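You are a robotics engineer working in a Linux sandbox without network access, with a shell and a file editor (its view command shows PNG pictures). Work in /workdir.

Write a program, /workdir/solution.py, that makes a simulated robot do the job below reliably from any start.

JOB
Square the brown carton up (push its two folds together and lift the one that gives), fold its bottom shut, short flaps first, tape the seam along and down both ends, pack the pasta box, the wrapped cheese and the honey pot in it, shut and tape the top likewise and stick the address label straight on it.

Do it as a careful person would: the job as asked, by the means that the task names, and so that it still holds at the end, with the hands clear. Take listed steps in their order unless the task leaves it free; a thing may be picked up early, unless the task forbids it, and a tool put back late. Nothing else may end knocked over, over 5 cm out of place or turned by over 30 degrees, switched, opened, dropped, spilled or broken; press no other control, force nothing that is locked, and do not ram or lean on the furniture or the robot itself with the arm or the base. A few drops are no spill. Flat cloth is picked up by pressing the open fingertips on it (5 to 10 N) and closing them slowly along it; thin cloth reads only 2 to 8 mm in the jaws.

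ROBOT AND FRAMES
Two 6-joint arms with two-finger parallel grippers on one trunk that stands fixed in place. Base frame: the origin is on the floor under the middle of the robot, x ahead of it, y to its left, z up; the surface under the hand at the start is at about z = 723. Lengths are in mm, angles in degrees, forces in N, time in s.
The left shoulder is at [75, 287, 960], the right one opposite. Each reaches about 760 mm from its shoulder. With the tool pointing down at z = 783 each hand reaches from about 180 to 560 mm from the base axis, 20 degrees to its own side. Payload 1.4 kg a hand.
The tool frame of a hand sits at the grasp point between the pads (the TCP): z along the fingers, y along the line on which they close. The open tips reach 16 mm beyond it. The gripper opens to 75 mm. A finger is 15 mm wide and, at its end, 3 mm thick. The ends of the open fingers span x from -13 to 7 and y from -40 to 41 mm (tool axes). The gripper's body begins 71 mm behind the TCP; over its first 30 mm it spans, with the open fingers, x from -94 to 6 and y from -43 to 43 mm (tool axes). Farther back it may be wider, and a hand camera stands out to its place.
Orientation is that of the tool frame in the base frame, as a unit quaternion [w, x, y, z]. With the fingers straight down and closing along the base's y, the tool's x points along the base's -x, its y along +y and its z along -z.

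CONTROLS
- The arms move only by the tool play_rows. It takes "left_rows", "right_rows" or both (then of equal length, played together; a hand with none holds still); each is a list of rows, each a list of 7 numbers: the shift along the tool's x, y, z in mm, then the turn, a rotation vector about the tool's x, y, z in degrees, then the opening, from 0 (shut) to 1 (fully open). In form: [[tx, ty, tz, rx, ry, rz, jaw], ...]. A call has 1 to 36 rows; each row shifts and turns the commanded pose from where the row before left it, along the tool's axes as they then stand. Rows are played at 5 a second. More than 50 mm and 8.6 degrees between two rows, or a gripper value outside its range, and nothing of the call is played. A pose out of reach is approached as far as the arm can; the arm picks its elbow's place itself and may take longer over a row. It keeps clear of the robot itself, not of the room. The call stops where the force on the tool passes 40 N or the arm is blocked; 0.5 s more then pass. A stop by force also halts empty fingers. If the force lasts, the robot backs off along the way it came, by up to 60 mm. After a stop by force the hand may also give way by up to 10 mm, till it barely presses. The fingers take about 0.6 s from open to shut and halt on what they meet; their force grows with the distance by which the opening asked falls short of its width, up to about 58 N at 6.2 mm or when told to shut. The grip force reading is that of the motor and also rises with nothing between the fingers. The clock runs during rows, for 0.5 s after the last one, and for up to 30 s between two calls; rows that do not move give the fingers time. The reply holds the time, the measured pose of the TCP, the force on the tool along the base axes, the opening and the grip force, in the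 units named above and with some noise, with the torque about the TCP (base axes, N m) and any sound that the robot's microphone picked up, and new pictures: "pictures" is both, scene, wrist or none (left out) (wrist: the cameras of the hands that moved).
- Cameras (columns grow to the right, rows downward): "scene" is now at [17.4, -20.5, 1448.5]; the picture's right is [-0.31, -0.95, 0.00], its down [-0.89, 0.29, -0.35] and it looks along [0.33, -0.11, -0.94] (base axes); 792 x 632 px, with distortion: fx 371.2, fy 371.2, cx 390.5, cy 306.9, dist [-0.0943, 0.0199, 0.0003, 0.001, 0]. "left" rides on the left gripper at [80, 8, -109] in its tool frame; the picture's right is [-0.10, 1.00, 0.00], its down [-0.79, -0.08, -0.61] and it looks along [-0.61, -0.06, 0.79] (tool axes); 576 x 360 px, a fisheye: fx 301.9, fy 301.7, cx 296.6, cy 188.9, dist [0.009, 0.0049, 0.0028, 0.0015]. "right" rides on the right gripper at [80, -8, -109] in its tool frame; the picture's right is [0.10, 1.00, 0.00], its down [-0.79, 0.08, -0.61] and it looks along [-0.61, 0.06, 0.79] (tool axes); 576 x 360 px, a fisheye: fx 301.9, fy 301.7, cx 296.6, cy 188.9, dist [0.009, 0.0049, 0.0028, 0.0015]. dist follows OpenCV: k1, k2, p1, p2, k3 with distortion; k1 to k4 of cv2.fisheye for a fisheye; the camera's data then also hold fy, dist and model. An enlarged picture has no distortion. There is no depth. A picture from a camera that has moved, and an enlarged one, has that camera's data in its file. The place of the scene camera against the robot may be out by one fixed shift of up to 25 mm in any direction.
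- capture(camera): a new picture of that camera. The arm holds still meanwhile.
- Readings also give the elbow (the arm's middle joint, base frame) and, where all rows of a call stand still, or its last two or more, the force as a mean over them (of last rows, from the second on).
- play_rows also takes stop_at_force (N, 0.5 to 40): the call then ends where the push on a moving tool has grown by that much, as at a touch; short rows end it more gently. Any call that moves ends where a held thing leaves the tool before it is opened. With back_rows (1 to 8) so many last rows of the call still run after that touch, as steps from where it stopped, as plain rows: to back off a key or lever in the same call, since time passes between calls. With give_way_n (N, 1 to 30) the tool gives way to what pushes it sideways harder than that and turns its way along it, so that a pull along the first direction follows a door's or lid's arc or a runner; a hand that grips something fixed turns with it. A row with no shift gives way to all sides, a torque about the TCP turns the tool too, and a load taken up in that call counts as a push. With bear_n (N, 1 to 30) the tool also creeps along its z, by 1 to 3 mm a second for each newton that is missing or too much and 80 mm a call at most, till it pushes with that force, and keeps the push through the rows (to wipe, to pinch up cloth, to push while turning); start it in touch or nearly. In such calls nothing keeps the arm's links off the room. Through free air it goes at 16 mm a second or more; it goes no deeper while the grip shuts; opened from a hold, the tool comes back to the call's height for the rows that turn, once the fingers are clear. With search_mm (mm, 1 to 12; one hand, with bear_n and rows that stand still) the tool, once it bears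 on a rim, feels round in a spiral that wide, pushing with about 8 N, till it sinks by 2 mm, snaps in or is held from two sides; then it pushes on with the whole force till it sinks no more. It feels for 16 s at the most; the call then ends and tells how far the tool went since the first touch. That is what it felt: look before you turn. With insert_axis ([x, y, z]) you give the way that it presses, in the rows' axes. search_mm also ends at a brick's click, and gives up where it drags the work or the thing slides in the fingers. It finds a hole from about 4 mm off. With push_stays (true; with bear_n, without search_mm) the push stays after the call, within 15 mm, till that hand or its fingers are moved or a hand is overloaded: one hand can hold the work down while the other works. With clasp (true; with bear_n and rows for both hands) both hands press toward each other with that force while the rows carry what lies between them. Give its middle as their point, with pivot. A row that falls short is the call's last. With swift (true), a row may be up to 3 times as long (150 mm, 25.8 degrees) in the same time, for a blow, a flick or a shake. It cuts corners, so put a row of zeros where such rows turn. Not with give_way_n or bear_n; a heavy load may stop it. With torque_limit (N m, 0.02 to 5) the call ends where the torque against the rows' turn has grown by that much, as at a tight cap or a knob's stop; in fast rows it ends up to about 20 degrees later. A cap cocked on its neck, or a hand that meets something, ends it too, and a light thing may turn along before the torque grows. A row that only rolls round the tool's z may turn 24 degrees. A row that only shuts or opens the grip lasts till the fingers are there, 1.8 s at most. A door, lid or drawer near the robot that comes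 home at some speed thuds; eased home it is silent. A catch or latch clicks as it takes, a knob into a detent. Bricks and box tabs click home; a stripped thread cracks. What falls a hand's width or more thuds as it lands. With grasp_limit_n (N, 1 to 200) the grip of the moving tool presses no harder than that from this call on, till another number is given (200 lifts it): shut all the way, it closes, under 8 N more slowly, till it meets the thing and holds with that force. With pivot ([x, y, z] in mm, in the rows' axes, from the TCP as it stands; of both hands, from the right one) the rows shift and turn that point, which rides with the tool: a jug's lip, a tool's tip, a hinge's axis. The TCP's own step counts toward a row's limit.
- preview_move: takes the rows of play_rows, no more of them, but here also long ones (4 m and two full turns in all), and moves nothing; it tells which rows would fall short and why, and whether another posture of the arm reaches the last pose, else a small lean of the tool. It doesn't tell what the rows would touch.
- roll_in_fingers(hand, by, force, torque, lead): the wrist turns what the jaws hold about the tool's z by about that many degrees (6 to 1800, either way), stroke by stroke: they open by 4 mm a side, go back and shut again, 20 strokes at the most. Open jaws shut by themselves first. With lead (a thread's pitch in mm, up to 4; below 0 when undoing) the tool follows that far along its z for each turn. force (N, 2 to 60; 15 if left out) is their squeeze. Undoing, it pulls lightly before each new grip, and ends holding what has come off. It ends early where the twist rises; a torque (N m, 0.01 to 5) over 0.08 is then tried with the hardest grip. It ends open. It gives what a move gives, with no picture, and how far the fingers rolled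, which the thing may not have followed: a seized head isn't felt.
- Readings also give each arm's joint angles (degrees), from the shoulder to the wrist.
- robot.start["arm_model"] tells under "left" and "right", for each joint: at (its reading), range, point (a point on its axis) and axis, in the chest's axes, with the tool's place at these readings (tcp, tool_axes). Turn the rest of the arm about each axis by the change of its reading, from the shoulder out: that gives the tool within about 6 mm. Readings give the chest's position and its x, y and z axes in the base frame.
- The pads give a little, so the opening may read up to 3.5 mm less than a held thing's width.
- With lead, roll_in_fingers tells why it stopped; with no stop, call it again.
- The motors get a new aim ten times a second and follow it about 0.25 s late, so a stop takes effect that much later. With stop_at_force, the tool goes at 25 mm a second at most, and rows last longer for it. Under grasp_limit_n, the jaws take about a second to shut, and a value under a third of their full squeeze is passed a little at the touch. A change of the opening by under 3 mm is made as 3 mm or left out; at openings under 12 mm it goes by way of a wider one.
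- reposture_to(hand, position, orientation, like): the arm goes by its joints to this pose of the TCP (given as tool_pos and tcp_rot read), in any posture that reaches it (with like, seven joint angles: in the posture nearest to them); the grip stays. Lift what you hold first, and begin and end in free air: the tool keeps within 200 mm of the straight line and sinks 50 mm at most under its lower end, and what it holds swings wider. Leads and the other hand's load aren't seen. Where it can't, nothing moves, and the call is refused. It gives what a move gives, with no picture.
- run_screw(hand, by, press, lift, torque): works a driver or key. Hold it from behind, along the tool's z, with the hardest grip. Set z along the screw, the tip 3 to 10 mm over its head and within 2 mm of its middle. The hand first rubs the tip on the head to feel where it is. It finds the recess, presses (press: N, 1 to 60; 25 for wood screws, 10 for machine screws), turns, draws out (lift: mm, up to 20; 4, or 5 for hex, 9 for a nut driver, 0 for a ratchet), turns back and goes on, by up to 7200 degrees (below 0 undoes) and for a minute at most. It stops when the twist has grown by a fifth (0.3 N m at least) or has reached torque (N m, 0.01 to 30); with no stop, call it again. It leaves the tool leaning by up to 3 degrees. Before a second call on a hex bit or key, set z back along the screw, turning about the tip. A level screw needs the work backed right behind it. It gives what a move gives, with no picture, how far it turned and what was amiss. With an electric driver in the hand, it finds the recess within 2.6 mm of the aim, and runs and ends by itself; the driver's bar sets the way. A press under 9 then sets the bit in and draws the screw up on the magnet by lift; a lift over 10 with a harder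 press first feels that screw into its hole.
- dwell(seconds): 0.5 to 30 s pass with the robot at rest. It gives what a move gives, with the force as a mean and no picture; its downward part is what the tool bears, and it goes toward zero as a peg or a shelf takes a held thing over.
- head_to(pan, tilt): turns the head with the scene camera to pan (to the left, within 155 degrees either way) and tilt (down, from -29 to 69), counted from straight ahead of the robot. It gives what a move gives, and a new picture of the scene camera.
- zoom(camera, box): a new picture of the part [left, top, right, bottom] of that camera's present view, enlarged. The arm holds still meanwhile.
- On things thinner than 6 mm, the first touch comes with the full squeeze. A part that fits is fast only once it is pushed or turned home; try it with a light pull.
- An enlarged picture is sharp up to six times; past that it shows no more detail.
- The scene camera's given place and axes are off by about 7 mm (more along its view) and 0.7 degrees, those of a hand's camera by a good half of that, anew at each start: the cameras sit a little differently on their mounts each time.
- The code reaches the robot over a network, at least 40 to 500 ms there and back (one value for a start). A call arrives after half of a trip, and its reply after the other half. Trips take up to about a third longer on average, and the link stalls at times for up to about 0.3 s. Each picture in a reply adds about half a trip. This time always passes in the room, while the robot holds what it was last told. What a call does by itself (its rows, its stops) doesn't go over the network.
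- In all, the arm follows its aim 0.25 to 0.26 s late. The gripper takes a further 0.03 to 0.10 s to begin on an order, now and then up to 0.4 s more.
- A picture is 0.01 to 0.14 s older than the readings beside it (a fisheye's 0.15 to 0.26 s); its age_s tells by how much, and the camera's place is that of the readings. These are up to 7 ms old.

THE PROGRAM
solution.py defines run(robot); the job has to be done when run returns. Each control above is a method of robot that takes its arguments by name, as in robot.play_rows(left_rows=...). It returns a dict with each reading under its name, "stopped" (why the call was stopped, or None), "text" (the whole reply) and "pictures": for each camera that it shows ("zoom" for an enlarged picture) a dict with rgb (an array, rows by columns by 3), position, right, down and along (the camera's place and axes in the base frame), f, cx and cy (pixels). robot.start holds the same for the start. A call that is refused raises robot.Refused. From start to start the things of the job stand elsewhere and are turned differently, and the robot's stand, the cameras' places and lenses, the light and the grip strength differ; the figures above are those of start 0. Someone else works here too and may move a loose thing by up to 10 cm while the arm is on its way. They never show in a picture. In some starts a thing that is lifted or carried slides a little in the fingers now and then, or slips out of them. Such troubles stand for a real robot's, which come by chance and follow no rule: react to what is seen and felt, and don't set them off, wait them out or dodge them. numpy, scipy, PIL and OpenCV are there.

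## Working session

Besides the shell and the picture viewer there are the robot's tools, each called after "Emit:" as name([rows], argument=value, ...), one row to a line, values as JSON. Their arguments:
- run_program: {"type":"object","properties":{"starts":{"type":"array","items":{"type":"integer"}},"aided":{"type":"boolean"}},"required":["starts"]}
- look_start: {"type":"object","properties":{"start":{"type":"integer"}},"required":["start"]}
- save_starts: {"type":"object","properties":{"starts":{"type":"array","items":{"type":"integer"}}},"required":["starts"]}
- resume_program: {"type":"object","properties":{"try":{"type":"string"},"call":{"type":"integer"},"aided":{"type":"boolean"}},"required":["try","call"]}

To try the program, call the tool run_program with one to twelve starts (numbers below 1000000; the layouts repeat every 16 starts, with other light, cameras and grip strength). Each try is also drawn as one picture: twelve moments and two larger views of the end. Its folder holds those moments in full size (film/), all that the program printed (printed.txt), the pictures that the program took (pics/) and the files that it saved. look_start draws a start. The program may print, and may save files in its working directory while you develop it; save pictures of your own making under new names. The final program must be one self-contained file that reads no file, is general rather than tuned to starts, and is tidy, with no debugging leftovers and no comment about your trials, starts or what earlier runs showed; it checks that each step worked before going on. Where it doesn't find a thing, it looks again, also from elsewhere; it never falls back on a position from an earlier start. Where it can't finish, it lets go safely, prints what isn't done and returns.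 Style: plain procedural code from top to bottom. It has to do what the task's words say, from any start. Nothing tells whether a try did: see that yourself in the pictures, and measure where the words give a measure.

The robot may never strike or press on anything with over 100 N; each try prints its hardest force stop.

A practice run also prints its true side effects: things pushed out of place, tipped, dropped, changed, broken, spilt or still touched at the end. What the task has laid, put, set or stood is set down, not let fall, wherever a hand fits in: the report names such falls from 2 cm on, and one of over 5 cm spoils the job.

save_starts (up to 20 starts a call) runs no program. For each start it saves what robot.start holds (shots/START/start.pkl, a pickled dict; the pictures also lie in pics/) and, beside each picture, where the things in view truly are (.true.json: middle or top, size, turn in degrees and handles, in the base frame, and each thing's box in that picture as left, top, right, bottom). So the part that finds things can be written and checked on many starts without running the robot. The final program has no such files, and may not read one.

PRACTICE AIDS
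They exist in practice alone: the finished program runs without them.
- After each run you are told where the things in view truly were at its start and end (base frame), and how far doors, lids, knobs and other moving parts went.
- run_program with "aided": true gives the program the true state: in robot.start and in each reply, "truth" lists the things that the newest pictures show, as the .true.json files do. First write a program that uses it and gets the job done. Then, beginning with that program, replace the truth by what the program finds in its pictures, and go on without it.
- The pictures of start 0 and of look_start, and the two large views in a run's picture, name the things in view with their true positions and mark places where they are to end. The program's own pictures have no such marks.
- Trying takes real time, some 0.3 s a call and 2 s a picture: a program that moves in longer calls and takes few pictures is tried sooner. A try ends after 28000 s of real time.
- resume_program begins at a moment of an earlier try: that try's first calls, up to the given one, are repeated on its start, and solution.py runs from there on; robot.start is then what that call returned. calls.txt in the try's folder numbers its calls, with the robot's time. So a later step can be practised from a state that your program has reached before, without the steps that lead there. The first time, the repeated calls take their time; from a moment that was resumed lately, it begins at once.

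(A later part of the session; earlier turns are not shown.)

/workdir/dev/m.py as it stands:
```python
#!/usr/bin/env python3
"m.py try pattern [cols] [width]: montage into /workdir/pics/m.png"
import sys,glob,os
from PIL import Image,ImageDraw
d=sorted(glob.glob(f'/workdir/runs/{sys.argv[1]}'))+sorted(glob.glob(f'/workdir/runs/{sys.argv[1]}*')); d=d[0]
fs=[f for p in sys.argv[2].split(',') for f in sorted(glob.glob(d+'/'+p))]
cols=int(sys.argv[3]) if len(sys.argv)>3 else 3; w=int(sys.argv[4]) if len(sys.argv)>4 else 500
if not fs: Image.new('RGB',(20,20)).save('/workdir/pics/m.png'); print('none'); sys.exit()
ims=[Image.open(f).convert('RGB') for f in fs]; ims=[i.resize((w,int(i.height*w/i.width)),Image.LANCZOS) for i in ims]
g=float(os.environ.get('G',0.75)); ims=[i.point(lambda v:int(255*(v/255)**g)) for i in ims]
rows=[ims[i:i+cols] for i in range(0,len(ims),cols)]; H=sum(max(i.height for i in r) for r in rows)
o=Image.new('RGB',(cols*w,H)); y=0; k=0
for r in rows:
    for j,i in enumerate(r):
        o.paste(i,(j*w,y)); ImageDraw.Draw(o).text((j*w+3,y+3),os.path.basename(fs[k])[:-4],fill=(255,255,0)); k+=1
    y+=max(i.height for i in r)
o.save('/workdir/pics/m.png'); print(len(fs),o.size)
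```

```bash
cd /workdir && cat src/l_pack.py src/y_run.py src/m_top.py
```

```text
# ---------------------------------------------------------------- packing

FLOOR = 10 - HEIGHT / 2 - BOARD / 2
ROLLS = 0, 8, -8, 16, -16, 24, -24
# For each of the goods: its hand, its size, its weight, how hard and how far below its top it is gripped, the hand's pitches
# and rolls for that, its place in the carton (along and across), and the roll that keeps the hand off the wall there.
# The soft cheese bears only a light grip, and that holds only with the pads flat on it.
GOODS = {"pasta box": {"hand": "left", "size": vec(110, 52, 60), "weight": 2.0, "grip": 14, "depth": 8,
                       "pitches": (12, 18, 6, 0), "rolls": ROLLS, "slot": (24, -34), "roll": 12},
         "wrapped cheese": {"hand": "left", "size": vec(100, 50, 40), "weight": 1.5, "grip": 6, "depth": 7,
                            "pitches": (10, 5, 0, -5, -10, -15), "rolls": (0,), "slot": (-2, 20), "roll": 0},
         "honey pot": {"hand": "right", "size": vec(52, 52, 63), "weight": 1.5, "grip": 15, "depth": 16,
                       "pitches": (46, 40), "rolls": ROLLS, "slot": (92, 22), "roll": 0}}


def spread_flaps():
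    """Bends the long flaps outward, out of the hands' way."""
    def finger(hand, side, angle):
        axes = pointing(hand, 15, np.interp(angle, (-60, 0), (14, 8)), 0, yaw_of(carton))
        return flap_way(carton, side, angle, 62, axes, np.interp(angle, (-30, 0), (4, 0)), sense=-1)

    sides = {"left": LEFT, "right": RIGHT}
    for _ in range(3):
        carton = WORLD["carton"]
        for hand, side in sides.items():
            travel(hand, shifted(finger(hand, side, 17), 50 * Z), rest=0)
        check_place()
        settle(*SIDE, within=3)
        move({hand: [finger(hand, side, angle) for angle in (17, 0, -15, -30, -45, -58)] for hand, side in sides.items()}, mm=12)
        #D tell('spread', off('left'), off('right'))
        wait(10)
        move({hand: [shifted(finger(hand, side, angle), up * Z, push=0 * Z) for angle, up in ((-40, 0), (-10, 5), (-10, 60))]
              for hand, side in sides.items()}, mm=15)
        if look_at_carton({**carton, "upper": vec(0, 0, -30, -30)}, flaps=(4, 4, 15, 15))["upper"][2:].max() < -20:
            return
    raise Trouble("the long flaps do not stay apart")


def grasp_way(name, thing, yaw, pitch, roll):
    goods = GOODS[name]
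    return way(thing["place"] + Z * (goods["size"][2] - goods["depth"]), pointing(goods["hand"], pitch, roll, 0, yaw), JAW_SPAN, TCP)


def best_grasp(name, thing):
    """The heading, pitch and roll that give the hand most room at a thing."""
    def worth(choice):
        grasp = grasp_way(name, thing, *choice)
        return ease(GOODS[name]["hand"], [grasp, drawn_back(grasp, 65, 15)], solids) - abs(choice[2]) / 8

    (length, width, _), solids = GOODS[name]["size"], surroundings(but=name) + carton_solids()
    yaws = sorted(thing["yaw"] + vec(-180, 0, 180) if length > width else np.arange(-105, 46, 15), key=abs)
    return choose([(yaw, pitch, roll) for roll in GOODS[name]["rolls"] for pitch in GOODS[name]["pitches"] for yaw in yaws], worth, 5)


def nudge_clear(name, thing, worth):
    """Pushes a thing along the table, if that gives the hand more room at it; tells whether it did."""
    hand, size = GOODS[name]["hand"], GOODS[name]["size"]
    solids = surroundings(but=name) + carton_solids()

    def ways(face, distance, spin, pitch):
        ahead, back = turn(Z * (thing["yaw"] + 90 * face)) @ X, size[face % 2] / 2
        axes = pointing(hand, pitch, yaw=wrapped(heading(ahead) + spin))
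        return [way(thing["place"] + ahead * (along - back) + Z * up, axes, 0)
                for along, up in ((-28, 100), (-28, 16), (distance - 8, 16), (distance - 28, 24), (distance - 28, 100))]

    def gain(push):
        shift = turn(Z * (thing["yaw"] + 90 * push[0])) @ X * push[1]
        points = placed(name, thing["place"] + shift, thing["axes"])[0]
        if gap_to_solids(np.column_stack([points, np.zeros(len(points))]), solids) < 5 or points[:, 0].min() < WORLD["mat"][0] - 180:
            return -np.inf
        return min(best_grasp(name, {**thing, "place": thing["place"] + shift})[1], 2 + stance_for(push)[1]) - worth

    def stance_for(push):
        return choose(list(itertools.product((90, -90, 0, 180), (0, 15, -15))), lambda stance: ease(hand, ways(*push, *stance), solids), 4)

    push, value = choose([(face, distance) for distance in (35, 60, 90) for face in range(4)], gain, 5 - worth)
    #D print('  nudge', push, value)
    if value < 3:
        return False
    path = ways(*push, *stance_for(push)[0])
    travel(hand, path[0], rest=1.2)
    if confirmed(hand, name):
        settle(hand, within=2)
        move({hand: path[1:]}, mm=9)
    return True


def close_on(name, grasp, slack):
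    """Closes the fingers on one of the goods; gives it as it lies between them, or nothing if it is not caught."""
    hand, over = GOODS[name]["hand"], drawn_back(grasp, 65, 15)
    travel(hand, over, rest=1.2)
    thing = confirmed(hand, name)
    if not thing:
        return None
    grasp = shifted(grasp, thing["place"] - WORLD["things"][name]["place"])
    move({hand: [drawn_back(grasp, 25, 12)]}, mm=12, rest=0.4)
    settle(hand, within=1.5)
    if confirmed(hand, name):
        move({hand: [grasp]}, mm=8, rest=0.4)
        #D print('  down', off(hand))
        if lag(hand)[2] < 6 and norm(lag(hand)) < 11:
            settle(hand, within=2)
            move({hand: [aim(hand, jaw=0)]}, grasp_limit_n=GOODS[name]["grip"], rest=1.2)
        #D tell('grip', read_gap(hand), off(hand), LINK['reading'][hand + '_finger_force'])
        if abs(read_gap(hand) - GOODS[name]["size"][1] + 1) < slack:
            return thing
        WORLD["fallen"].add(name)
        move({hand: [aim(hand, jaw=JAW_SPAN)]}, rest=0.8)
    move({hand: [over]}, mm=12)
    return None


def lift(name, foot, own, home):
    """Notes the pose that one of the goods has in the hand, and where it can be set down; then lifts it."""
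    hand, (length, _, height) = GOODS[name]["hand"], GOODS[name]["size"]
    balls = np.array([(x, 0, z, 27) for x in np.linspace(-1, 1, 4) * (length / 2 - 22) for z in (22, height - 22)])
    ARM[hand]["load"] = {"name": name, "weight": GOODS[name]["weight"], "middle": foot + own @ Z * height / 2,
                         "balls": carried(balls, foot, own), "pose": (foot, own)}
    WORLD["homes"][name] = {**WORLD["things"].pop(name), **home}
    lifts = [[aim(hand, aside + up * Z) for up in (8, 45, 80)] for aside in (0 * X, -15 * X, 15 * X, -15 * Y, 15 * Y)]
    move({hand: [aim(hand, 8 * Z)] + choose(lifts, lambda path: ease(hand, path, surroundings()), 3)[0]}, mm=10, rest=0.4)


def raise_pot(name, pot):
    """Stands the lying pot up: the hand takes it pitched one way, and sets it down pitched the other way."""
    def grasp(place, pitch, yaw):
        return way(place, pointing(hand, pitch, yaw=yaw), JAW_SPAN, TCP)

    def worth(point):
        return ease(hand, [point, drawn_back(point, 65, 15)], surroundings(but=name) + carton_solids())

    hand, spot = GOODS[name]["hand"], vec(*WORLD["homes"].get(name, pot)["place"][:2], TABLE_Z)
    takes = {pitch: grasp(pot["place"] + pot["axes"] @ vec(8, 0, 29), pitch, pot["yaw"] + 180 * (pitch > 0))
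             for pitch in (46, -35, 35, -25, 25, -17, -10)}
    pitch = choose(takes, lambda pitch: worth(takes[pitch]), 3)[0]
    down = choose([grasp(spot + 42 * Z, np.clip(pitch - 90 * np.sign(pitch), -42, 56), yaw) for yaw in range(-180, 180, 20)], worth, 15)[0]
    #D print('  upright', pot['yaw'], pitch, worth(takes[pitch]), worth(down))
    pot = close_on(name, takes[pitch], 5)
    if pot:
        foot = takes[pitch]["axes"].T @ (pot["place"] + pot["axes"] @ vec(-31.5, 0, 26) - where(hand, TCP))
        own = takes[pitch]["axes"].T @ pot["axes"] @ turn(Y * 90)
        axes = down["axes"] @ own
        lift(name, foot, own, {"place": spot + 22 * norm(axes[2, :2]) * Z, "axes": axes, "solids": placed(name, spot, np.eye(3))[2]})
        put_back(hand)
    WORLD["fallen"].add(name)


def pick_up(name):
    """Takes one of the goods from the table; tells whether it is in the hand."""
    hand, thing = GOODS[name]["hand"], find_thing(name)
    if thing["shape"] != name:
        raise_pot(name, thing)
        return False
    (yaw, pitch, roll), worth = best_grasp(name, thing)
    #D print('  grasp', name, yaw, pitch, roll, worth)
    if worth < 2 and nudge_clear(name, thing, worth):
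        return False
    if worth < -4:
        raise Trouble(f"the fingers find no room at the {name}")
    thing = close_on(name, grasp_way(name, thing, yaw, pitch, roll), 5 + abs(roll) / 3)
    if thing:
        own = pointing(hand, pitch).T
        lift(name, own @ (turn(-Z * yaw) @ (thing["place"] - where(hand, TCP)) * (1, 0, 1)), own, {"axes": turn(Z * yaw)})
        ARM[hand]["load"]["up"] = own @ Z
        #D held(name, 'lifted')
    return bool(thing)


def slot_way(name, up=0, back=0):
    """The hand with one of the goods over its place on the carton's floor.

    The thing may tilt a little for the hand's sake, and more if the wrist would else lean ahead onto the far flap.
    """
    goods, carton = GOODS[name], WORLD["carton"]
    foot, own = ARM[goods["hand"]]["load"]["pose"]
    lean = goods["pitches"][0] - np.degrees(np.arcsin(own[2, 0]))
    pitch, aloft = np.clip(lean, -8, max(8, lean - 10)), np.interp(up, (70, 185), (0, 14))
    tilt = turn(-X * SIDE[goods["hand"]] * (goods["roll"] + aloft)) @ turn(-Y * (pitch + aloft / 2))
    place = vec(*goods["slot"], FLOOR) + vec(-back, 0, up + np.abs(tilt[2, :2]) @ goods["size"][:2] / 2)
    return way(carton["middle"] + carton["axes"] @ place, carton["axes"] @ tilt @ own.T, 0, foot)


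def put_in(name):
    hand, back = GOODS[name]["hand"], max(GOODS[name]["slot"][0] - 60, 0)
    travel(hand, slot_way(name, 185, back))
    track_carton(WORLD["carton"])
    #D held(name, 'aloft')
    path = [slot_way(name, 185, back), slot_way(name, 100, back), slot_way(name, 70)]
    move({hand: path[1:]}, mm=14, rest=0.4)
    settle(hand, within=1.5)
    #D held(name, 'over')
    move({hand: [slot_way(name, 12)]}, mm=9, rest=0.4)
    #D held(name, 'near')
    if norm(lag(hand)) < 6:
        settle(hand, within=2.5)
    move({hand: [slot_way(name, -1)]}, mm=4, rest=0.4)
    ARM[hand]["load"], jaw = None, GOODS[name]["size"][1] + 9
    move({hand: [aim(hand)]}, rest=0.2)
    #D tell('low', off(hand), force(hand), read_gap(hand), in_carton(name))
    move({hand: [aim(hand, jaw=jaw)]}, rest=0.8)
    move({hand: [{**point, "jaw": jaw} for point in path[::-1]]}, mm=14)


def seen_inside(name):
    """One of the goods as it lies in the carton, or nothing if it isn't seen near its place there."""
    carton = look_at_carton(flaps=(4, 4, 6, 6))
    slot = carton["middle"] + carton["axes"] @ vec(*GOODS[name]["slot"], FLOOR)
    yaws = yaw_of(carton) + np.arange(-18, 19, 6) if len(ZONES[name][2]) > 1 else [0]
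    thing = locate(scene_picture(slot + 50 * Z, 140), name, slot, 36, yaws, 4, slot[2], boards(carton).values())
    #D print('  inside', name, (thing['place'] - carton['middle']) @ carton['axes'], thing['yaw'] - yaw_of(carton), '%.2f %.2f' % (thing['share'], thing['colour']), thing['count'], in_carton(name)); shot('in', slot, 170)
    return thing if likeness(thing) > 0.5 else None


def push_to_wall(pasta):
    """Slides the pasta box against the right wall, which leaves room for the fingers beside it."""
    carton = WORLD["carton"]
    along, across, _ = (pasta["place"] - carton["middle"]) @ carton["axes"]

    def finger(across, up, newtons=0):
        place = carton["middle"] + carton["axes"] @ vec(np.clip(along, 12, 32), across, FLOOR + up)
        return way(place, pointing("left", 12, 14, 0, yaw_of(carton)), 0, vec(-1, -3, 16), -newtons * carton["axes"][:, 1])

    travel("left", finger(across + 44, 190))
    move({"left": [finger(across + 44, 18)]}, mm=16, rest=0.4)
    move({"left": [finger(-27, 18, 2)]}, mm=6, rest=0.4)
    #D tell('pushed', off('left'), in_carton('pasta box'))
    move({"left": [finger(-8, 25), finger(0, 190)]}, mm=16)


def pack_one(name):
    thing = seen_inside(name) if name in WORLD["fallen"] else None
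    for _ in range(6):
        if not thing and pick_up(name):
            put_in(name)
            thing = seen_inside(name)
        if thing:
            return thing
    raise Trouble(f"the {name} does not get into the carton")


def pack():
    if WORLD["carton"]["upper"][2:].max() > -20:
        spread_flaps()
    for name in GOODS:
        if name not in WORLD["placed"]:
            thing = pack_one(name)
            WORLD["placed"].append(name)
            if name == "pasta box":
                push_to_wall(thing)
# ---------------------------------------------------------------- the job

STEPS = (("measuring the arms", calibrate), ("finding the things", survey), ("squaring the carton up", square_up),
         ("standing it up", stand_up), ("folding its bottom shut", fold_bottom), ("taping its bottom", tape_seam),
         ("turning it over", turn_over), ("packing it", pack), ("folding its top shut", fold_top), ("taping its top", tape_seam),
         ("sticking the label on", stick_label))


def back_off(hand):
    """Ends a hand's push, lets go of a flap, and takes the hand up."""
    arm = ARM[hand]
    if arm["load"] and arm["load"]["weight"] and read_gap(hand) < 12:
        WORLD["fallen"].add(arm["load"]["name"])
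        arm["load"] = None
    jaw = 0 if arm["load"] else read_gap(hand) + 15 * (read_gap(hand) > 0.8)
    arm["trim"], here = np.zeros(6), way_at(hand, read_joints(hand), jaw)
    play({hand: [here]}, rest=0.8)
    if here["place"][2] < 960:
        lifts = [drawn_back(here, back, up) for up in (100, 60, 25) for back in (15, 50)]
        move({hand: [choose(lifts, lambda point: ease(hand, [point]), 1)[0]]}, mm=12)


def let_go():
    """Frees both hands after some trouble, and sets down what they hold."""
    for action, hand in itertools.product((back_off, put_back, park), ("right", "left")):
        if action is not put_back or ARM[hand]["load"] and ARM[hand]["load"]["weight"]:
            try:
                action(hand)
            except Trouble as trouble:
                print(f"Trouble while letting go: {trouble}.")


def look_again():
    """Finds the carton after some trouble, whatever has become of it."""
    carton = WORLD["carton"]
    if carton and is_lying(carton) and max(*carton["upper"], *carton["lower"]) < 45:
        hold = hold_at(base_of(carton), yaw_of(carton))
        look_at_carton(shear=8, flaps=3, or_else=[lying_tube(hold, angle) for angle in range(4, 110, 12)], anyhow=True)
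    elif carton and is_shut(carton) and not is_lying(carton):
        tops = [{**carton, "upper": upper} for upper in ((SHUT, AJAR) if WORLD["laid"] < np.inf else (AJAR, SHUT))]
        look_at_carton(tops[0], flaps=0, or_else=tops[1:], anyhow=True)
    elif carton:
        look_at_carton(shear=8, flaps=0 if is_shut(carton) else 20, anyhow=True)


def carry_out(what, step):
    """Does a step of the job, and takes it up again after trouble; tells whether it got done."""
    for attempt in range(5):
        try:
            if attempt:
                look_again()
            step()
            return True
        except Trouble as trouble:
            #D troubled(step, trouble)
            print(f"Trouble while {what}: {trouble}.")
            let_go()
    return False


def begin(robot):
    LINK.update(robot=robot, reading=robot.start)
    for hand in SIDE:
        ARM[hand].update(errors=USUAL_ERRORS, trim=np.zeros(6), load=None, aim={"jaw": JAW_SPAN, "at": TIP})
        take_over(hand)


def run(robot):
    begin(robot)
    for number, (what, step) in enumerate(STEPS):
        if not carry_out(what, step):
            print("Not done: " + ", ".join(what for what, _ in STEPS[number:]) + ".")
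            return
    print("The carton is packed, taped and labelled.")
# ---------------------------------------------------------------- shutting the top

def fold_near_flap():
    """The near flap has room in front of the goods to be folded far in, so that it stays down."""
    def finger(hand, side, angle):
        radius = np.interp(angle, (-20, 25, 60, 120, 150), (64, 58, 60, 58, 54))
        axes = pointing(hand, np.interp(angle, (110, 155), (14, 8)), 8, 0, yaw_of(WORLD["carton"]))
        return flap_way(WORLD["carton"], side, angle, radius, axes, np.interp(angle, (-10, 40), (0, 4)))

    for _ in range(3):
        before = WORLD["carton"]["upper"]
        crease({"right": NEAR}, finger, 158, 22)
        if look_at_carton({**WORLD["carton"], "upper": vec(before[FAR], 90, *before[2:])}, flaps=(5, 35, 6, 6))["upper"][NEAR] > 82:
            return
    raise Trouble("the near flap does not stay down")


def top_finger(hand, side, angle):
    if side != FAR:
        return long_finger(hand, side, angle)
    axes = pointing(hand, np.interp(angle, (-10, 90), (42, 18)), np.interp(angle, (20, 80), (22, 10)), 0, yaw_of(WORLD["carton"]))
    return flap_way(WORLD["carton"], side, angle, np.interp(angle, (-20, 40), (70, 58)), axes, np.interp(angle, (-10, 40), (0, 4)), -33)


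def fold_top():
    """The goods keep the far flap from being folded far in, so one hand holds it down till a long flap lies on it."""
    if WORLD["carton"]["upper"][NEAR] < 82:
        fold_near_flap()
    for _ in range(3):
        reach_flaps({"right": FAR, "left": LEFT}, top_finger)
        fold_flaps({"right": FAR}, top_finger, 96)
        wait(8)
        fold_flaps({"left": LEFT}, top_finger, 90)
        move({"right": [aim("right", 25 * Z, push=0 * Z), shifted(top_finger("right", FAR, 30), 60 * Z - 50 * X, push=0 * Z)]}, mm=15)
        crease({"right": RIGHT}, top_finger, 90, 18)
        leave_flaps({"left": LEFT}, top_finger)
        if look_at_carton({**WORLD["carton"], "upper": vec(88, 92, 52, 52)}, flaps=(8, 3, 22, 22))["upper"][2:].min() > 42:
            return
    raise Trouble("the top flaps do not fold")
```

```bash
cd /workdir && ls runs | tail -20; ls runs/123_start192 | head -30; sed -n 180,225p runs/123_start192/calls.txt | cut -c1-220; cat dev/z_dev.py
```

```text
122_start14
122_start144
122_start3
122_start32
122_start7
123_start161
123_start162
123_start163
123_start164
123_start165
123_start166
123_start167
123_start173
123_start174
123_start175
123_start176
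123_start192
124_start173
124_start176
124_start192
calls.txt
film
film.png
pics
printed.txt
solution.py
180 527.3 s play_rows
181 528.9 s play_rows
182 530.5 s play_rows
183 533.3 s play_rows
184 534.9 s play_rows
185 536.5 s play_rows
186 538.4 s play_rows
187 540.1 s play_rows
188 544.2 s play_rows
189 546.4 s play_rows
190 548.2 s play_rows
191 550.3 s play_rows
192 552.9 s play_rows
193 556.4 s play_rows
194 558.2 s play_rows
195 560.0 s play_rows
196 562.3 s play_rows
197 571.1 s play_rows
198 579.2 s play_rows
199 580.2 s play_rows
200 583.5 s play_rows
201 585.1 s play_rows
202 586.5 s play_rows
203 589.5 s play_rows
204 592.1 s play_rows
205 594.8 s play_rows
206 598.1 s play_rows
207 599.2 s reposture_to
208 602.7 s play_rows
209 603.0 s zoom
210 605.7 s zoom
211 630.2 s zoom
212 631.1 s zoom
213 631.6 s zoom
214 633.1 s zoom
215 637.3 s play_rows
216 637.6 s capture
217 640.7 s play_rows
218 642.3 s play_rows
219 644.0 s play_rows
220 645.6 s play_rows
221 647.6 s play_rows
222 647.9 s capture
223 652.9 s play_rows
224 653.2 s capture
225 656.6 s play_rows

# ================================================================ dev hooks
import pickle, time, traceback
np.set_printoptions(precision=1,suppress=True,linewidth=220)
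_log=open('log.txt','w')
def _fmt(x): return '%.1f'%x if isinstance(x,(float,np.floating)) else str(x)
def print(*a): _log.write(' '.join(map(_fmt,a)).replace('np.float64','').replace('array','')+'\n'); _log.flush()
TRUTH={}; NCALL=[0]; SHOTS=[0]
_call=call
def call(name,**k):
    try: r=_call(name,**k)
    except Trouble as e: print('  REFUSED',NCALL[0],str(e)[:200]); raise
    NCALL[0]+=1
    for e in r.get('truth') or []: TRUTH[e['name'].replace('brown carton ','')]=e
    t=[l for l in r['text'].split('\n') if not l.startswith(('clock','stops so','left_','right_','chest','head','pictures','left joints','right joints','truth','heard: rip'))]
    if name=='play_rows' and t and 'as much as was asked' not in t[0]: print('  TEXT',NCALL[0],' | '.join(t)[:160])
    return r
def T(n,k='centre'): return vec(*TRUTH[n][k])
def refresh(): call('capture',camera='scene')
def angles():
    g=lambda k:f"{TRUTH[k]['now']:.0f}" if k in TRUTH else '?'
    return 'wall '+g('left wall')+' B '+' '.join(g(f'{a} bottom flap') for a in('left','right','front','back'))+' T '+' '.join(g(f'{a} top flap') for a in('left','right','front','back'))
def true_carton():
    try:
        P=[T(f'{k} {e} flap','pivot') for k in('front','back') for e in('bottom','top')]; a=T('front bottom flap','axis')
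        return '%s yaw %.0f'%(np.mean(P,0).round(),wrapped(heading(a),180))
    except KeyError: return '?'
def tell(tag,*a):
    if TRUTH: refresh()
    print(' ',tag,'#%d'%NCALL[0],*a,'|',true_carton(),angles())
def force(h): return vec(*LINK['reading'][h+'_ft_force']).round()
def off(h): return (where(h,aim(h)['at'])-aim(h)['place']).round()
def save(name,pic,pts=None,solids=()):
    im=(255*(np.clip(np.exp(pic['light'])-12,0,255)/255)**0.8).astype(np.uint8)[:,:,::-1].copy()
    if pts is not None:
        for u,v in project(pic,pts[in_view(pic,pts,solids)]): cv2.circle(im,(int(u*8),int(v*8)),9,(0,255,255),-1,cv2.LINE_AA,3)
    cv2.imwrite('s%03d_%s.jpg'%(NCALL[0],name.replace(' ','')),im)
def shot(name,place=None,half=260):
    save(name,scene_picture(place if place is not None else WORLD['carton']['middle'] if WORLD['carton'] else WORLD['mat'],half))
def stash(name,**d):
    if 'picture' in d: d['picture']={k:v for k,v in d['picture'].items() if k not in('light','slopes')}
    pickle.dump(dict(d,truth=dict(TRUTH),call=NCALL[0]),open('d%03d_%s.pkl'%(NCALL[0],name.replace(' ','')),'wb'))
def mark(name):
    call('dwell',seconds=0.5)
    W={k:({a:b for a,b in v.items() if a not in('light','slopes')} if k=='view' else v) for k,v in WORLD.items()}
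    pickle.dump(dict(ARM=ARM,WORLD=W,heard=LINK['heard'],T=TRUTH,n=NCALL[0],name=name,clock=LINK['reading']['clock']),open(f'mark_{name}.pkl','wb'))
    print('MARK',name,NCALL[0],'t',round(LINK['reading']['clock']),time.strftime('%H:%M'))
def run(robot):
    begin(robot); steps=[s for s in STEPS]
    names=[s[1].__name__ for s in steps]; names[5]='tape_bottom'; names[9]='tape_top'; first=0
    if STATES:
        seen={e['name'].replace('brown carton ',''):e for e in robot.start.get('truth') or []}
        STATE=min(STATES,key=lambda s:abs(s['clock']-robot.start['clock'])+sum(norm(vec(*e['centre'])-vec(*s['T'][n]['centre'])) for n,e in seen.items() if 'centre' in e and 'centre' in s['T'].get(n,{})))
        print('FROM',STATE['name'],STATE['n'])
        for h in SIDE: ARM[h].update(STATE['ARM'][h])
        WORLD.update(STATE['WORLD']); LINK['heard']=STATE['heard']; TRUTH.update(STATE['T']); NCALL[0]=STATE['n']
        if STATE['name'] in names: first=names.index(STATE['name'])+1
    todo=[(n,globals()[n]) for n in PLAN] if PLAN else list(zip(names,[s[1] for s in steps]))[first:]
    try:
        for name,step in todo:
            if not carry_out(name,step): print('FAILED',name,NCALL[0]); break
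            mark(name)
            if name==LAST: break
        else: print('END')
    except Exception: print('CRASH',traceback.format_exc()[-700:])
    if not KEEP_HEAD: call('head_to',pan=150,tilt=0)
NAMES={'tape gun':'red tape gun','label':'address label'}
def seen_thing(name,t,n=1):
    e=TRUTH.get(NAMES.get(name,name)); d='?'
    if e: d='%s %.0f'%((t['place']-vec(*(e['handles'][0] if 'gun' in name else e['centre'])))[:2].round(),wrapped(t['yaw']-e['yaw']-(90 if name=='label' else 0),180)*(name!='honey pot'))
    print('  saw',name[:7],n,t['place'][:2].round(),round(t['yaw']),'err',d,'%.2f %.2f'%(t['share'],t['colour']),t['count'])
def seen_carton(picture,guess,c,near,far,shear,flaps):
    e=carton_edges(c,bent_creases(c)); save('carton',picture,e[0],e[2]); stash('carton',picture=picture,guess=guess,found=c,shear=shear,flaps=flaps)
    print('  carton #%d'%NCALL[0],c['middle'].round(),'yaw %.0f sh %.0f'%(yaw_of(c),c['shear']),c['upper'].round(),'%.2f %.2f c%.2f'%(near['share'],far['share'],credit(picture,{**c,'share':1})),'|',true_carton(),angles())
def true_grasp():
    if 'red tape gun' not in TRUTH: return ''
    refresh(); e=TRUTH['red tape gun']; p,R=pose_of('right'); a,b=vec(*e['handles'][0]),vec(*e['centre'])
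    return 'true',R.T@(a-p),R.T@(b-a)
def in_carton(name):
    try:
        P=[T(f'{k} {e} flap','pivot') for k in('front','back') for e in('bottom','top')]; yaw=wrapped(heading(T('front bottom flap','axis')),180); e=TRUTH[name]
        return 'true',((vec(*e['centre'])-np.mean(P,0))@turn(Z*yaw)).round(),round(wrapped(e['yaw']-yaw,180)),e.get('tilt')
    except KeyError: return '?'

def roller(tag,*a):
    c=WORLD['carton']; t='?'
    if TRUTH:
        refresh(); e=TRUTH['red tape gun']; H=vec(*e['handles'][0]); d=unit(vec(*e['centre'])-H); G=pose_of('right')[1]@ARM['right']['load']['pose'][1]
        G=Rotation.from_rotvec(np.cross(G@unit(vec(93.4,17.5,0)),d)).as_matrix()@G; R=H+G@vec(235,-34,0)
        P=[T(f'{k} {e} flap','pivot') for k in('front','back') for e in('bottom','top')]; yaw=wrapped(heading(T('front bottom flap','axis')),180)
        t=((R-np.mean(P,0))@turn(Z*yaw)-53*Z).round()
    print(' ',tag,'#%d'%NCALL[0],*a,'read',roller_at(c).round(),'true',t,'rip',heard('rip'),heard('snap'),'|',true_carton(),angles()[5:])

def far_end():
    c=WORLD['carton']; P=on_top(c,124,0,-25); best=None
    for d in (150,120):
      for az in (30,45,60):
        for el in (20,35,50):
          for sp in range(-180,180,30):
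            v=turn(Z*(yaw_of(c)+az))@vec(cos(el),0,sin(el))
            for tilt in (0,25):
              w=way(P+v*d,frame(-v,Z)@turn(Z*sp)@turn(Y*(38-tilt)),0,vec(80,8,-109)); e=ease('left',[w],obstacles())
              if e>6 and (best is None or (cos(az)*cos(el),e)>best[0]): best=((cos(az)*cos(el),e),w)
    if best: travel('left',best[1],rest=1); save('far',hand_picture('left')); park()
def lab(tag):
    e='?'
    if TRUTH: refresh(); e=TRUTH['address label']; e=in_carton('address label'),e['foot_top_z']
    print(' ',tag,'#%d'%NCALL[0],e,'gap',read_gap('left'),read_gap('right'),off('left'),off('right'),force('right')); shot(tag,where('left')+40*X,110)
def held(name,tag):
    if not TRUTH: return
    h=GOODS[name]['hand']; pic=hand_picture(h); refresh(); e=TRUTH[name]; p,R=pose_of(h); L=ARM[h]['load']
    save(tag,pic); stash(tag+name[:3],picture=pic,rgb=(np.exp(pic['light'])-12).clip(0,255).astype(np.uint8),load=L,pose=(p,R))
    print('  held',tag,'#%d'%NCALL[0],'in hand',(R.T@(vec(*e['centre'])-p)).round(),'model',L['middle'].round(),'tilt',e.get('tilt'),off(h),read_gap(h),in_carton(name))
def troubled(step,e):
    print('RETRY',step.__name__,NCALL[0],str(e)[:110])
    try: tell('fail',off('left'),off('right'),force('left'),force('right')); shot('fail')
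    except Exception: pass
```

```bash
cd /workdir && cat runs/123_start192/printed.txt | head -30; cat runs/123_start173/printed.txt | head -20; sed -n 450,475p runs/123_start173/calls.txt; ls dev | head -80 | tr '\n' ' '
```

```text
Trouble while taping its bottom: stopped in row 14 (left hand): the force on the tool passed its limit at 44 N (the readings are from after the stop); the commanded pose is now the measured one.
Trouble while taping its bottom: stopped in row 3 (left hand): the force on the tool passed its limit at 42 N (the readings are from after the stop); the commanded pose is now the measured one.
Trouble while taping its bottom: stopped in row 5 (left hand): the force on the tool passed its limit at 42 N (the readings are from after the stop); the commanded pose is now the measured one.
Trouble while taping its bottom: stopped in row 4 (left hand): the force on the tool passed its limit at 42 N (the readings are from after the stop); the commanded pose is now the measured one.
Trouble while taping its bottom: the right arm finds no way.
Not done: taping its bottom, turning it over, packing it, folding its top shut, taping its top, sticking the label on.
Trouble while taping its top: stopped in row 11 (left hand): the force on the tool passed its limit at 42 N (the readings are from after the stop); the commanded pose is now the measured one.
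Trouble while taping its top: stopped in row 4 (left hand): the force on the tool passed its limit at 44 N (the readings are from after the stop); the commanded pose is now the measured one.
Trouble while taping its top: the left arm finds no way.
Trouble while taping its top: the right hand has lost its hold.
Trouble while taping its top: the left arm finds no way.
Not done: taping its top, sticking the label on.
450 1147.2 s play_rows
451 1151.0 s play_rows
452 1153.1 s play_rows
453 1154.6 s play_rows
454 1156.2 s play_rows
455 1158.6 s play_rows
456 1163.5 s play_rows
457 1165.3 s play_rows
458 1166.7 s play_rows
459 1168.2 s play_rows
460 1170.9 s play_rows
461 1172.5 s play_rows
462 1174.0 s play_rows
463 1176.6 s play_rows
464 1181.5 s play_rows
465 1182.3 s reposture_to
466 1187.6 s play_rows
467 1190.4 s play_rows
468 1191.8 s play_rows
469 1193.1 s play_rows
470 1194.3 s play_rows
471 1195.8 s play_rows
472 1198.0 s play_rows
473 1200.8 s play_rows
474 1203.6 s play_rows
475 1204.3 s reposture_to
b.py cal.pkl cl.py ed.py ends.py fitk.py fold.py gunlib.py hubs.pkl k1.py kin.py lib.py lint.py m.py mat.pkl mk.py mock.py n1.py n10.py n11.py n12.py n120.py n13.py n130.py n131.py n132.py n133.py n14.py n15.py n16.py n17.py n18.py n19.py n2.py n20.py n21.py n22.py n3.py n30.py n31.py n32.py n33.py n4.py n40.py n41.py n42.py n43.py n44.py n45.py n46.py n47.py n48.py n49.py n5.py n50.py n51.py n52.py n53.py n54.py n55.py n56.py n57.py n58.py n6.py n60.py n61.py n62.py n7.py n70.py n71.py n8.py n80.py n81.py n82.py n83.py n84.py n85.py n9.py n90.py n91.py 
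```

```bash
cd /workdir && cp solution.py dev/keep_dev.py && cat > solution.py <<'EOF'
import numpy as np, cv2
def run(robot):
    s=robot.start
    f=open('log.txt','w')
    f.write(s['text'][:1500]+'\n')
    r=robot.capture(camera='scene')
    for e in r.get('truth') or []:
        if 'carton' in e['name'] or 'gun' in e['name']:
            f.write(str({k:e[k] for k in e if k in('name','centre','pivot','now','yaw')})+'\n')
    r=robot.zoom(camera='scene',box=[150,50,600,410])
    cv2.imwrite('probe_scene.jpg',r['pictures']['zoom']['rgb'][:,:,::-1])
    r=robot.capture(camera='left')
    cv2.imwrite('probe_left.jpg',r['pictures']['left']['rgb'][:,:,::-1])
    r=robot.capture(camera='right')
    cv2.imwrite('probe_right.jpg',r['pictures']['right']['rgb'][:,:,::-1])
    robot.head_to(pan=150,tilt=0)
EOF
```

```text
(no output)
```

Emit:
resume_program(try="123_start192", call=198, aided=true)

```text
start 192: the program ran to its end; ended at 584 s after 5 calls; force stops 1, the hardest at 44 N; side effects: parcel gun is still touched; picture: runs/125_start192/film.png
truly, at the start (base frame, mm): brown carton middle [355.0, -35.0, 725.0], turned -90.0 degrees; pasta box middle [340.0, 210.0, 750.0], turned -87.0 degrees; brown carton inside top [310.0, -35.0, 806.0], turned -90.0 degrees; wrapped cheese middle [230.0, 200.0, 740.0], turned -147.0 degrees; honey pot middle [317.0, -559.0, 751.0], turned -86.0 degrees; address label middle [480.0, 200.0, 795.0], turned -90.0 degrees; brown carton left bottom flap middle [268.0, 5.0, 731.0], turned to 0.0 degrees (shut 90.0, open 0.0); brown carton left wall middle [355.0, 5.0, 731.0], turned to 2.0 degrees (shut 90.0, open 0.0); brown carton back wall middle [355.0, -195.0, 734.0], turned to 178.0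 degrees (shut 90.0, open 0.0); brown carton back bottom flap middle [264.0, -195.0, 734.0], turned to 0.0 degrees (shut 90.0, open 0.0); label feeder middle [506.0, 200.0, 757.0], turned -90.0 degrees; brown carton front bottom flap middle [264.0, -35.0, 725.0], turned to 0.0 degrees (shut 90.0, open 0.0); brown carton left top flap middle [442.0, 5.0, 731.0], turned to 0.0 degrees (shut 90.0, open 0.0); brown carton back top flap middle [446.0, -195.0, 734.0], turned to 0.0 degrees (shut 90.0, open 0.0); brown carton front top flap middle [446.0, -35.0, 725.0], turned to 0.0 degrees (shut 90.0, open 0.0); red tape gun middle [358.0, -420.0, 749.0], turned 0.0 degrees
truly, at the end (base frame, mm): brown carton middle [325.0, 44.0, 854.0], turned -171.0 degrees; pasta box middle [340.0, 210.0, 750.0], turned -87.0 degrees; brown carton inside top [338.0, -37.0, 899.0], turned -171.0 degrees; wrapped cheese middle [230.0, 200.0, 740.0], turned -147.0 degrees; honey pot middle [317.0, -559.0, 751.0], turned -86.0 degrees; address label middle [480.0, 200.0, 795.0], turned -90.0 degrees; red tape gun middle [385.0, -433.0, 872.0], turned 0.0 degrees; brown carton right bottom flap middle [257.0, -50.0, 894.0], turned to 100.5 degrees (shut 90.0, open 0.0); brown carton front bottom flap middle [331.0, 4.0, 905.0], turned to 90.7 degrees (shut 90.0, open 0.0); brown carton back bottom flap middle [345.0, -77.0, 904.0], turned to 90.9 degrees (shut 90.0, open 0.0); brown carton right wall middle [218.0, -57.0, 854.0], turned to 89.9 degrees (shut 90.0, open 0.0); brown carton back wall middle [351.0, -117.0, 854.0], turned to 90.1 degrees (shut 90.0, open 0.0); brown carton left bottom flap middle [419.0, -23.0, 894.0], turned to 100.6 degrees (shut 90.0, open 0.0); brown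 carton right top flap middle [218.0, -56.0, 767.0], turned to 0.2 degrees (shut 90.0, open 0.0); brown carton left wall middle [458.0, -17.0, 854.0], turned to 89.9 degrees (shut 90.0, open 0.0); brown carton front top flap middle [325.0, 43.0, 763.0], turned to 2.1 degrees (shut 90.0, open 0.0)
truly, parts that move: brown carton left bottom flap turns from 90 (shut) to 0 (open) degrees: 0 at the start, 0 to 164.3 on the way, 100.6 at the end; brown carton left wall turns from 90 (shut) to 0 (open) degrees: 2 at the start, 2 to 135 on the way, 89.9 at the end; brown carton back wall turns from 90 (shut) to 0 (open) degrees: 178 at the start, 45 to 178 on the way, 90.1 at the end; brown carton back bottom flap turns from 90 (shut) to 0 (open) degrees: 0 at the start, -4.7 to 93.6 on the way, 90.9 at the end; brown carton front bottom flap turns from 90 (shut) to 0 (open) degrees: 0 at the start, 0 to 90.8 on the way, 90.7 at the end; brown carton left top flap turns from 90 (shut) to 0 (open) degrees: 0 at the start, 0 to 0 on the way, 0 at the end; brown carton back top flap turns from 90 (shut) to 0 (open) degrees: 0 at the start, -4.4 to 5.6 on the way, 0 at the end; brown carton front top flap turns from 90 (shut) to 0 (open) degrees: 0 at the start, -3.9 to 6.5 on the way, 2.1 at the end
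```

```bash
cd /workdir && cut -c1-300 runs/125_start192/log.txt | head -24; python3 dev/m.py runs/125_start192 'probe*.jpg' 3 560
```

```text
clock: 579.2
left_tool_pos: [252.8, -56.5, 988.4]
left_tcp_rot: [0.255, 0.345, 0.892, 0.14]
left_ft_force: [-0.4, 0.9, -1.9]
left_mean force: [0.46, 0.74, -0.88]
left_wrist_torque: [0.01, -0.08, 0.01]
left_finger_gap: 0.0
left_finger_force: 0.0
left_joint angles: [72.1, 32.2, 0.0, 64.2, 76.8, 123.3, 27.8]
left_elbow: [108.7, 147.1, 1183.2]
right_tool_pos: [336.8, -447.2, 868.2]
right_tcp_rot: [0.174, 0.013, 0.984, -0.021]
right_ft_force: [-5.4, 4.3, -5.0]
right_mean force: [-5.79, 3.7, -5.24]
right_wrist_torque: [-0.19, 0.29, -0.05]
right_finger_gap: 21.7
right_finger_force: 57.9
right_joint angles: [-28.2, 5.8, 0.0, 124.6, 30.5, 83.1, -25.5]
right_elbow: [101.3, -322.0, 1222.8]
right joints allow a turn about the tool's z of: [150.0, -90.0]
chest position: [-0.1, -0.3, 959.9]
chest axes: [[1.0, 0.0, -0.0001], [0.0, 1.0, 0.0001], [0.0001, -0.0001, 1.0]]
head pan, tilt: [-0.1, 58.0]
stops so far: 1, the hardest at 44 NTraceback (most recent call last):
  File "/workdir/dev/m.py", line 5, in <module>
    d=sorted(glob.glob(f'/workdir/runs/{sys.argv[1]}'))+sorted(glob.glob(f'/workdir/runs/{sys.argv[1]}*')); d=d[0]
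                                                                                                              ~^^^
IndexError: list index out of range
```

View /workdir/pics/m.png

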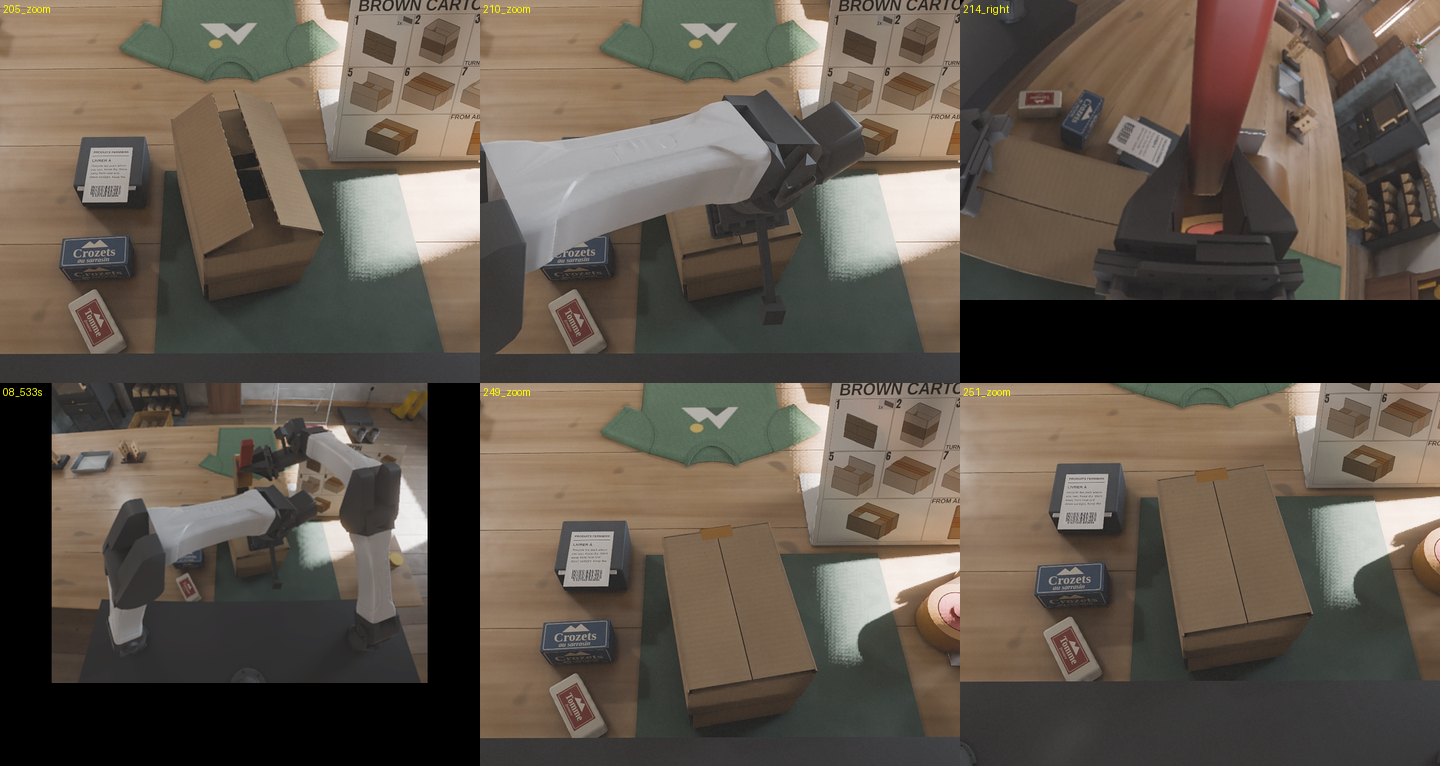

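Emit:
resume_program(try="123_start192", call=190, aided=true)

```text
start 192: the program ran to its end; ended at 553 s after 5 calls; force stops 0; side effects: parcel back bottom is still touched; parcel front bottom is still touched; parcel gun is still touched; picture: runs/126_start192/film.png
truly, at the start (base frame, mm): brown carton middle [355.0, -35.0, 725.0], turned -90.0 degrees; pasta box middle [340.0, 210.0, 750.0], turned -87.0 degrees; brown carton inside top [310.0, -35.0, 806.0], turned -90.0 degrees; wrapped cheese middle [230.0, 200.0, 740.0], turned -147.0 degrees; honey pot middle [317.0, -559.0, 751.0], turned -86.0 degrees; address label middle [480.0, 200.0, 795.0], turned -90.0 degrees; brown carton left bottom flap middle [268.0, 5.0, 731.0], turned to 0.0 degrees (shut 90.0, open 0.0); brown carton left wall middle [355.0, 5.0, 731.0], turned to 2.0 degrees (shut 90.0, open 0.0); brown carton back wall middle [355.0, -195.0, 734.0], turned to 178.0 degrees (shut 90.0, open 0.0); brown carton back bottom flap middle [264.0, -195.0, 734.0], turned to 0.0 degrees (shut 90.0, open 0.0); label feeder middle [506.0, 200.0, 757.0], turned -90.0 degrees; brown carton front bottom flap middle [264.0, -35.0, 725.0], turned to 0.0 degrees (shut 90.0, open 0.0); brown carton left top flap middle [442.0, 5.0, 731.0], turned to 0.0 degrees (shut 90.0, open 0.0); brown carton back top flap middle [446.0, -195.0, 734.0], turned to 0.0 degrees (shut 90.0, open 0.0); brown carton front top flap middle [446.0, -35.0, 725.0], turned to 0.0 degrees (shut 90.0, open 0.0); red tape gun middle [358.0, -420.0, 749.0], turned 0.0 degrees
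truly, at the end (base frame, mm): brown carton middle [390.0, 55.0, 857.0], turned -168.0 degrees; pasta box middle [340.0, 210.0, 750.0], turned -87.0 degrees; brown carton inside top [406.0, -25.0, 901.0], turned -168.0 degrees; wrapped cheese middle [230.0, 200.0, 740.0], turned -147.0 degrees; address label middle [480.0, 200.0, 795.0], turned -90.0 degrees; brown carton right bottom flap middle [325.0, -44.0, 893.0], turned to 102.9 degrees (shut 90.0, open 0.0); brown carton right wall middle [287.0, -52.0, 854.0], turned to 89.1 degrees (shut 90.0, open 0.0); red tape gun middle [518.0, -8.0, 1045.0], turned -1.0 degrees; brown carton back bottom flap middle [413.0, -66.0, 907.0], turned to 90.9 degrees (shut 90.0, open 0.0); brown carton front bottom flap middle [397.0, 15.0, 907.0], turned to 90.7 degrees (shut 90.0, open 0.0); brown carton back wall middle [422.0, -106.0, 857.0], turned to 90.9 degrees (shut 90.0, open 0.0); brown carton right top flap middle [289.0, -51.0, 767.0], turned to 0.3 degrees (shut 90.0, open 0.0); brown carton left bottom flap middle [485.0, -8.0, 898.0], turned to 100.1 degrees (shut 90.0, open 0.0); brown carton front top flap middle [391.0, 55.0, 765.0], turned to 0.0 degrees (shut 90.0, open 0.0); brown carton left wall middle [525.0, 0.0, 859.0], turned to 89.1 degrees (shut 90.0, open 0.0); label feeder middle [506.0, 200.0, 757.0], turned -90.0 degrees
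truly, parts that move: brown carton left bottom flap turns from 90 (shut) to 0 (open) degrees: 0 at the start, 0 to 164.3 on the way, 100.1 at the end; brown carton left wall turns from 90 (shut) to 0 (open) degrees: 2 at the start, 2 to 135 on the way, 89.1 at the end; brown carton back wall turns from 90 (shut) to 0 (open) degrees: 178 at the start, 45 to 178 on the way, 90.9 at the end; brown carton back bottom flap turns from 90 (shut) to 0 (open) degrees: 0 at the start, -4.7 to 90.9 on the way, 90.9 at the end; brown carton front bottom flap turns from 90 (shut) to 0 (open) degrees: 0 at the start, 0 to 90.8 on the way, 90.7 at the end; brown carton left top flap turns from 90 (shut) to 0 (open) degrees: 0 at the start, 0 to 0 on the way, -0 at the end; brown carton back top flap turns from 90 (shut) to 0 (open) degrees: 0 at the start, -0.1 to 5.6 on the way, 2.6 at the end; brown carton front top flap turns from 90 (shut) to 0 (open) degrees: 0 at the start, -3.9 to 4.8 on the way, 0 at the end
```

```bash
cd /workdir && cut -c1-200 runs/126_start192/log.txt | grep -v "^chest\|mean\|torque" | head -19; python3 dev/m.py 126_start192 'probe*.jpg' 3 560
```

```text
clock: 548.2
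left_tool_pos: [306.4, -50.4, 924.2]
left_tcp_rot: [0.254, -0.114, 0.96, 0.02]
left_ft_force: [-3.3, 1.4, 21.1]
left_finger_gap: 45.6
left_finger_force: 0.8
left_joint angles: [60.4, 28.9, 0.0, 81.1, 59.9, 117.9, 71.4]
left_elbow: [132.9, 172.2, 1191.1]
right_tool_pos: [483.0, -11.2, 1081.0]
right_tcp_rot: [-0.298, 0.44, 0.716, 0.452]
right_ft_force: [17.6, 0.8, -1.6]
right_finger_gap: 22.0
right_finger_force: 57.5
right_joint angles: [15.2, 36.8, 0.0, 65.1, 51.2, 27.6, 94.7]
right_elbow: [231.8, -253.1, 1170.9]
right joints allow a turn about the tool's z of: [20.0, -220.0]
head pan, tilt: [-0.1, 58.0]
{'name': 'brown carton', 'centre': [390.0, 55.0, 856.0], 'yaw': -168.0}
{'name': 'brown carton inside', 'yaw': -168.0}
3 (1680, 446)
```

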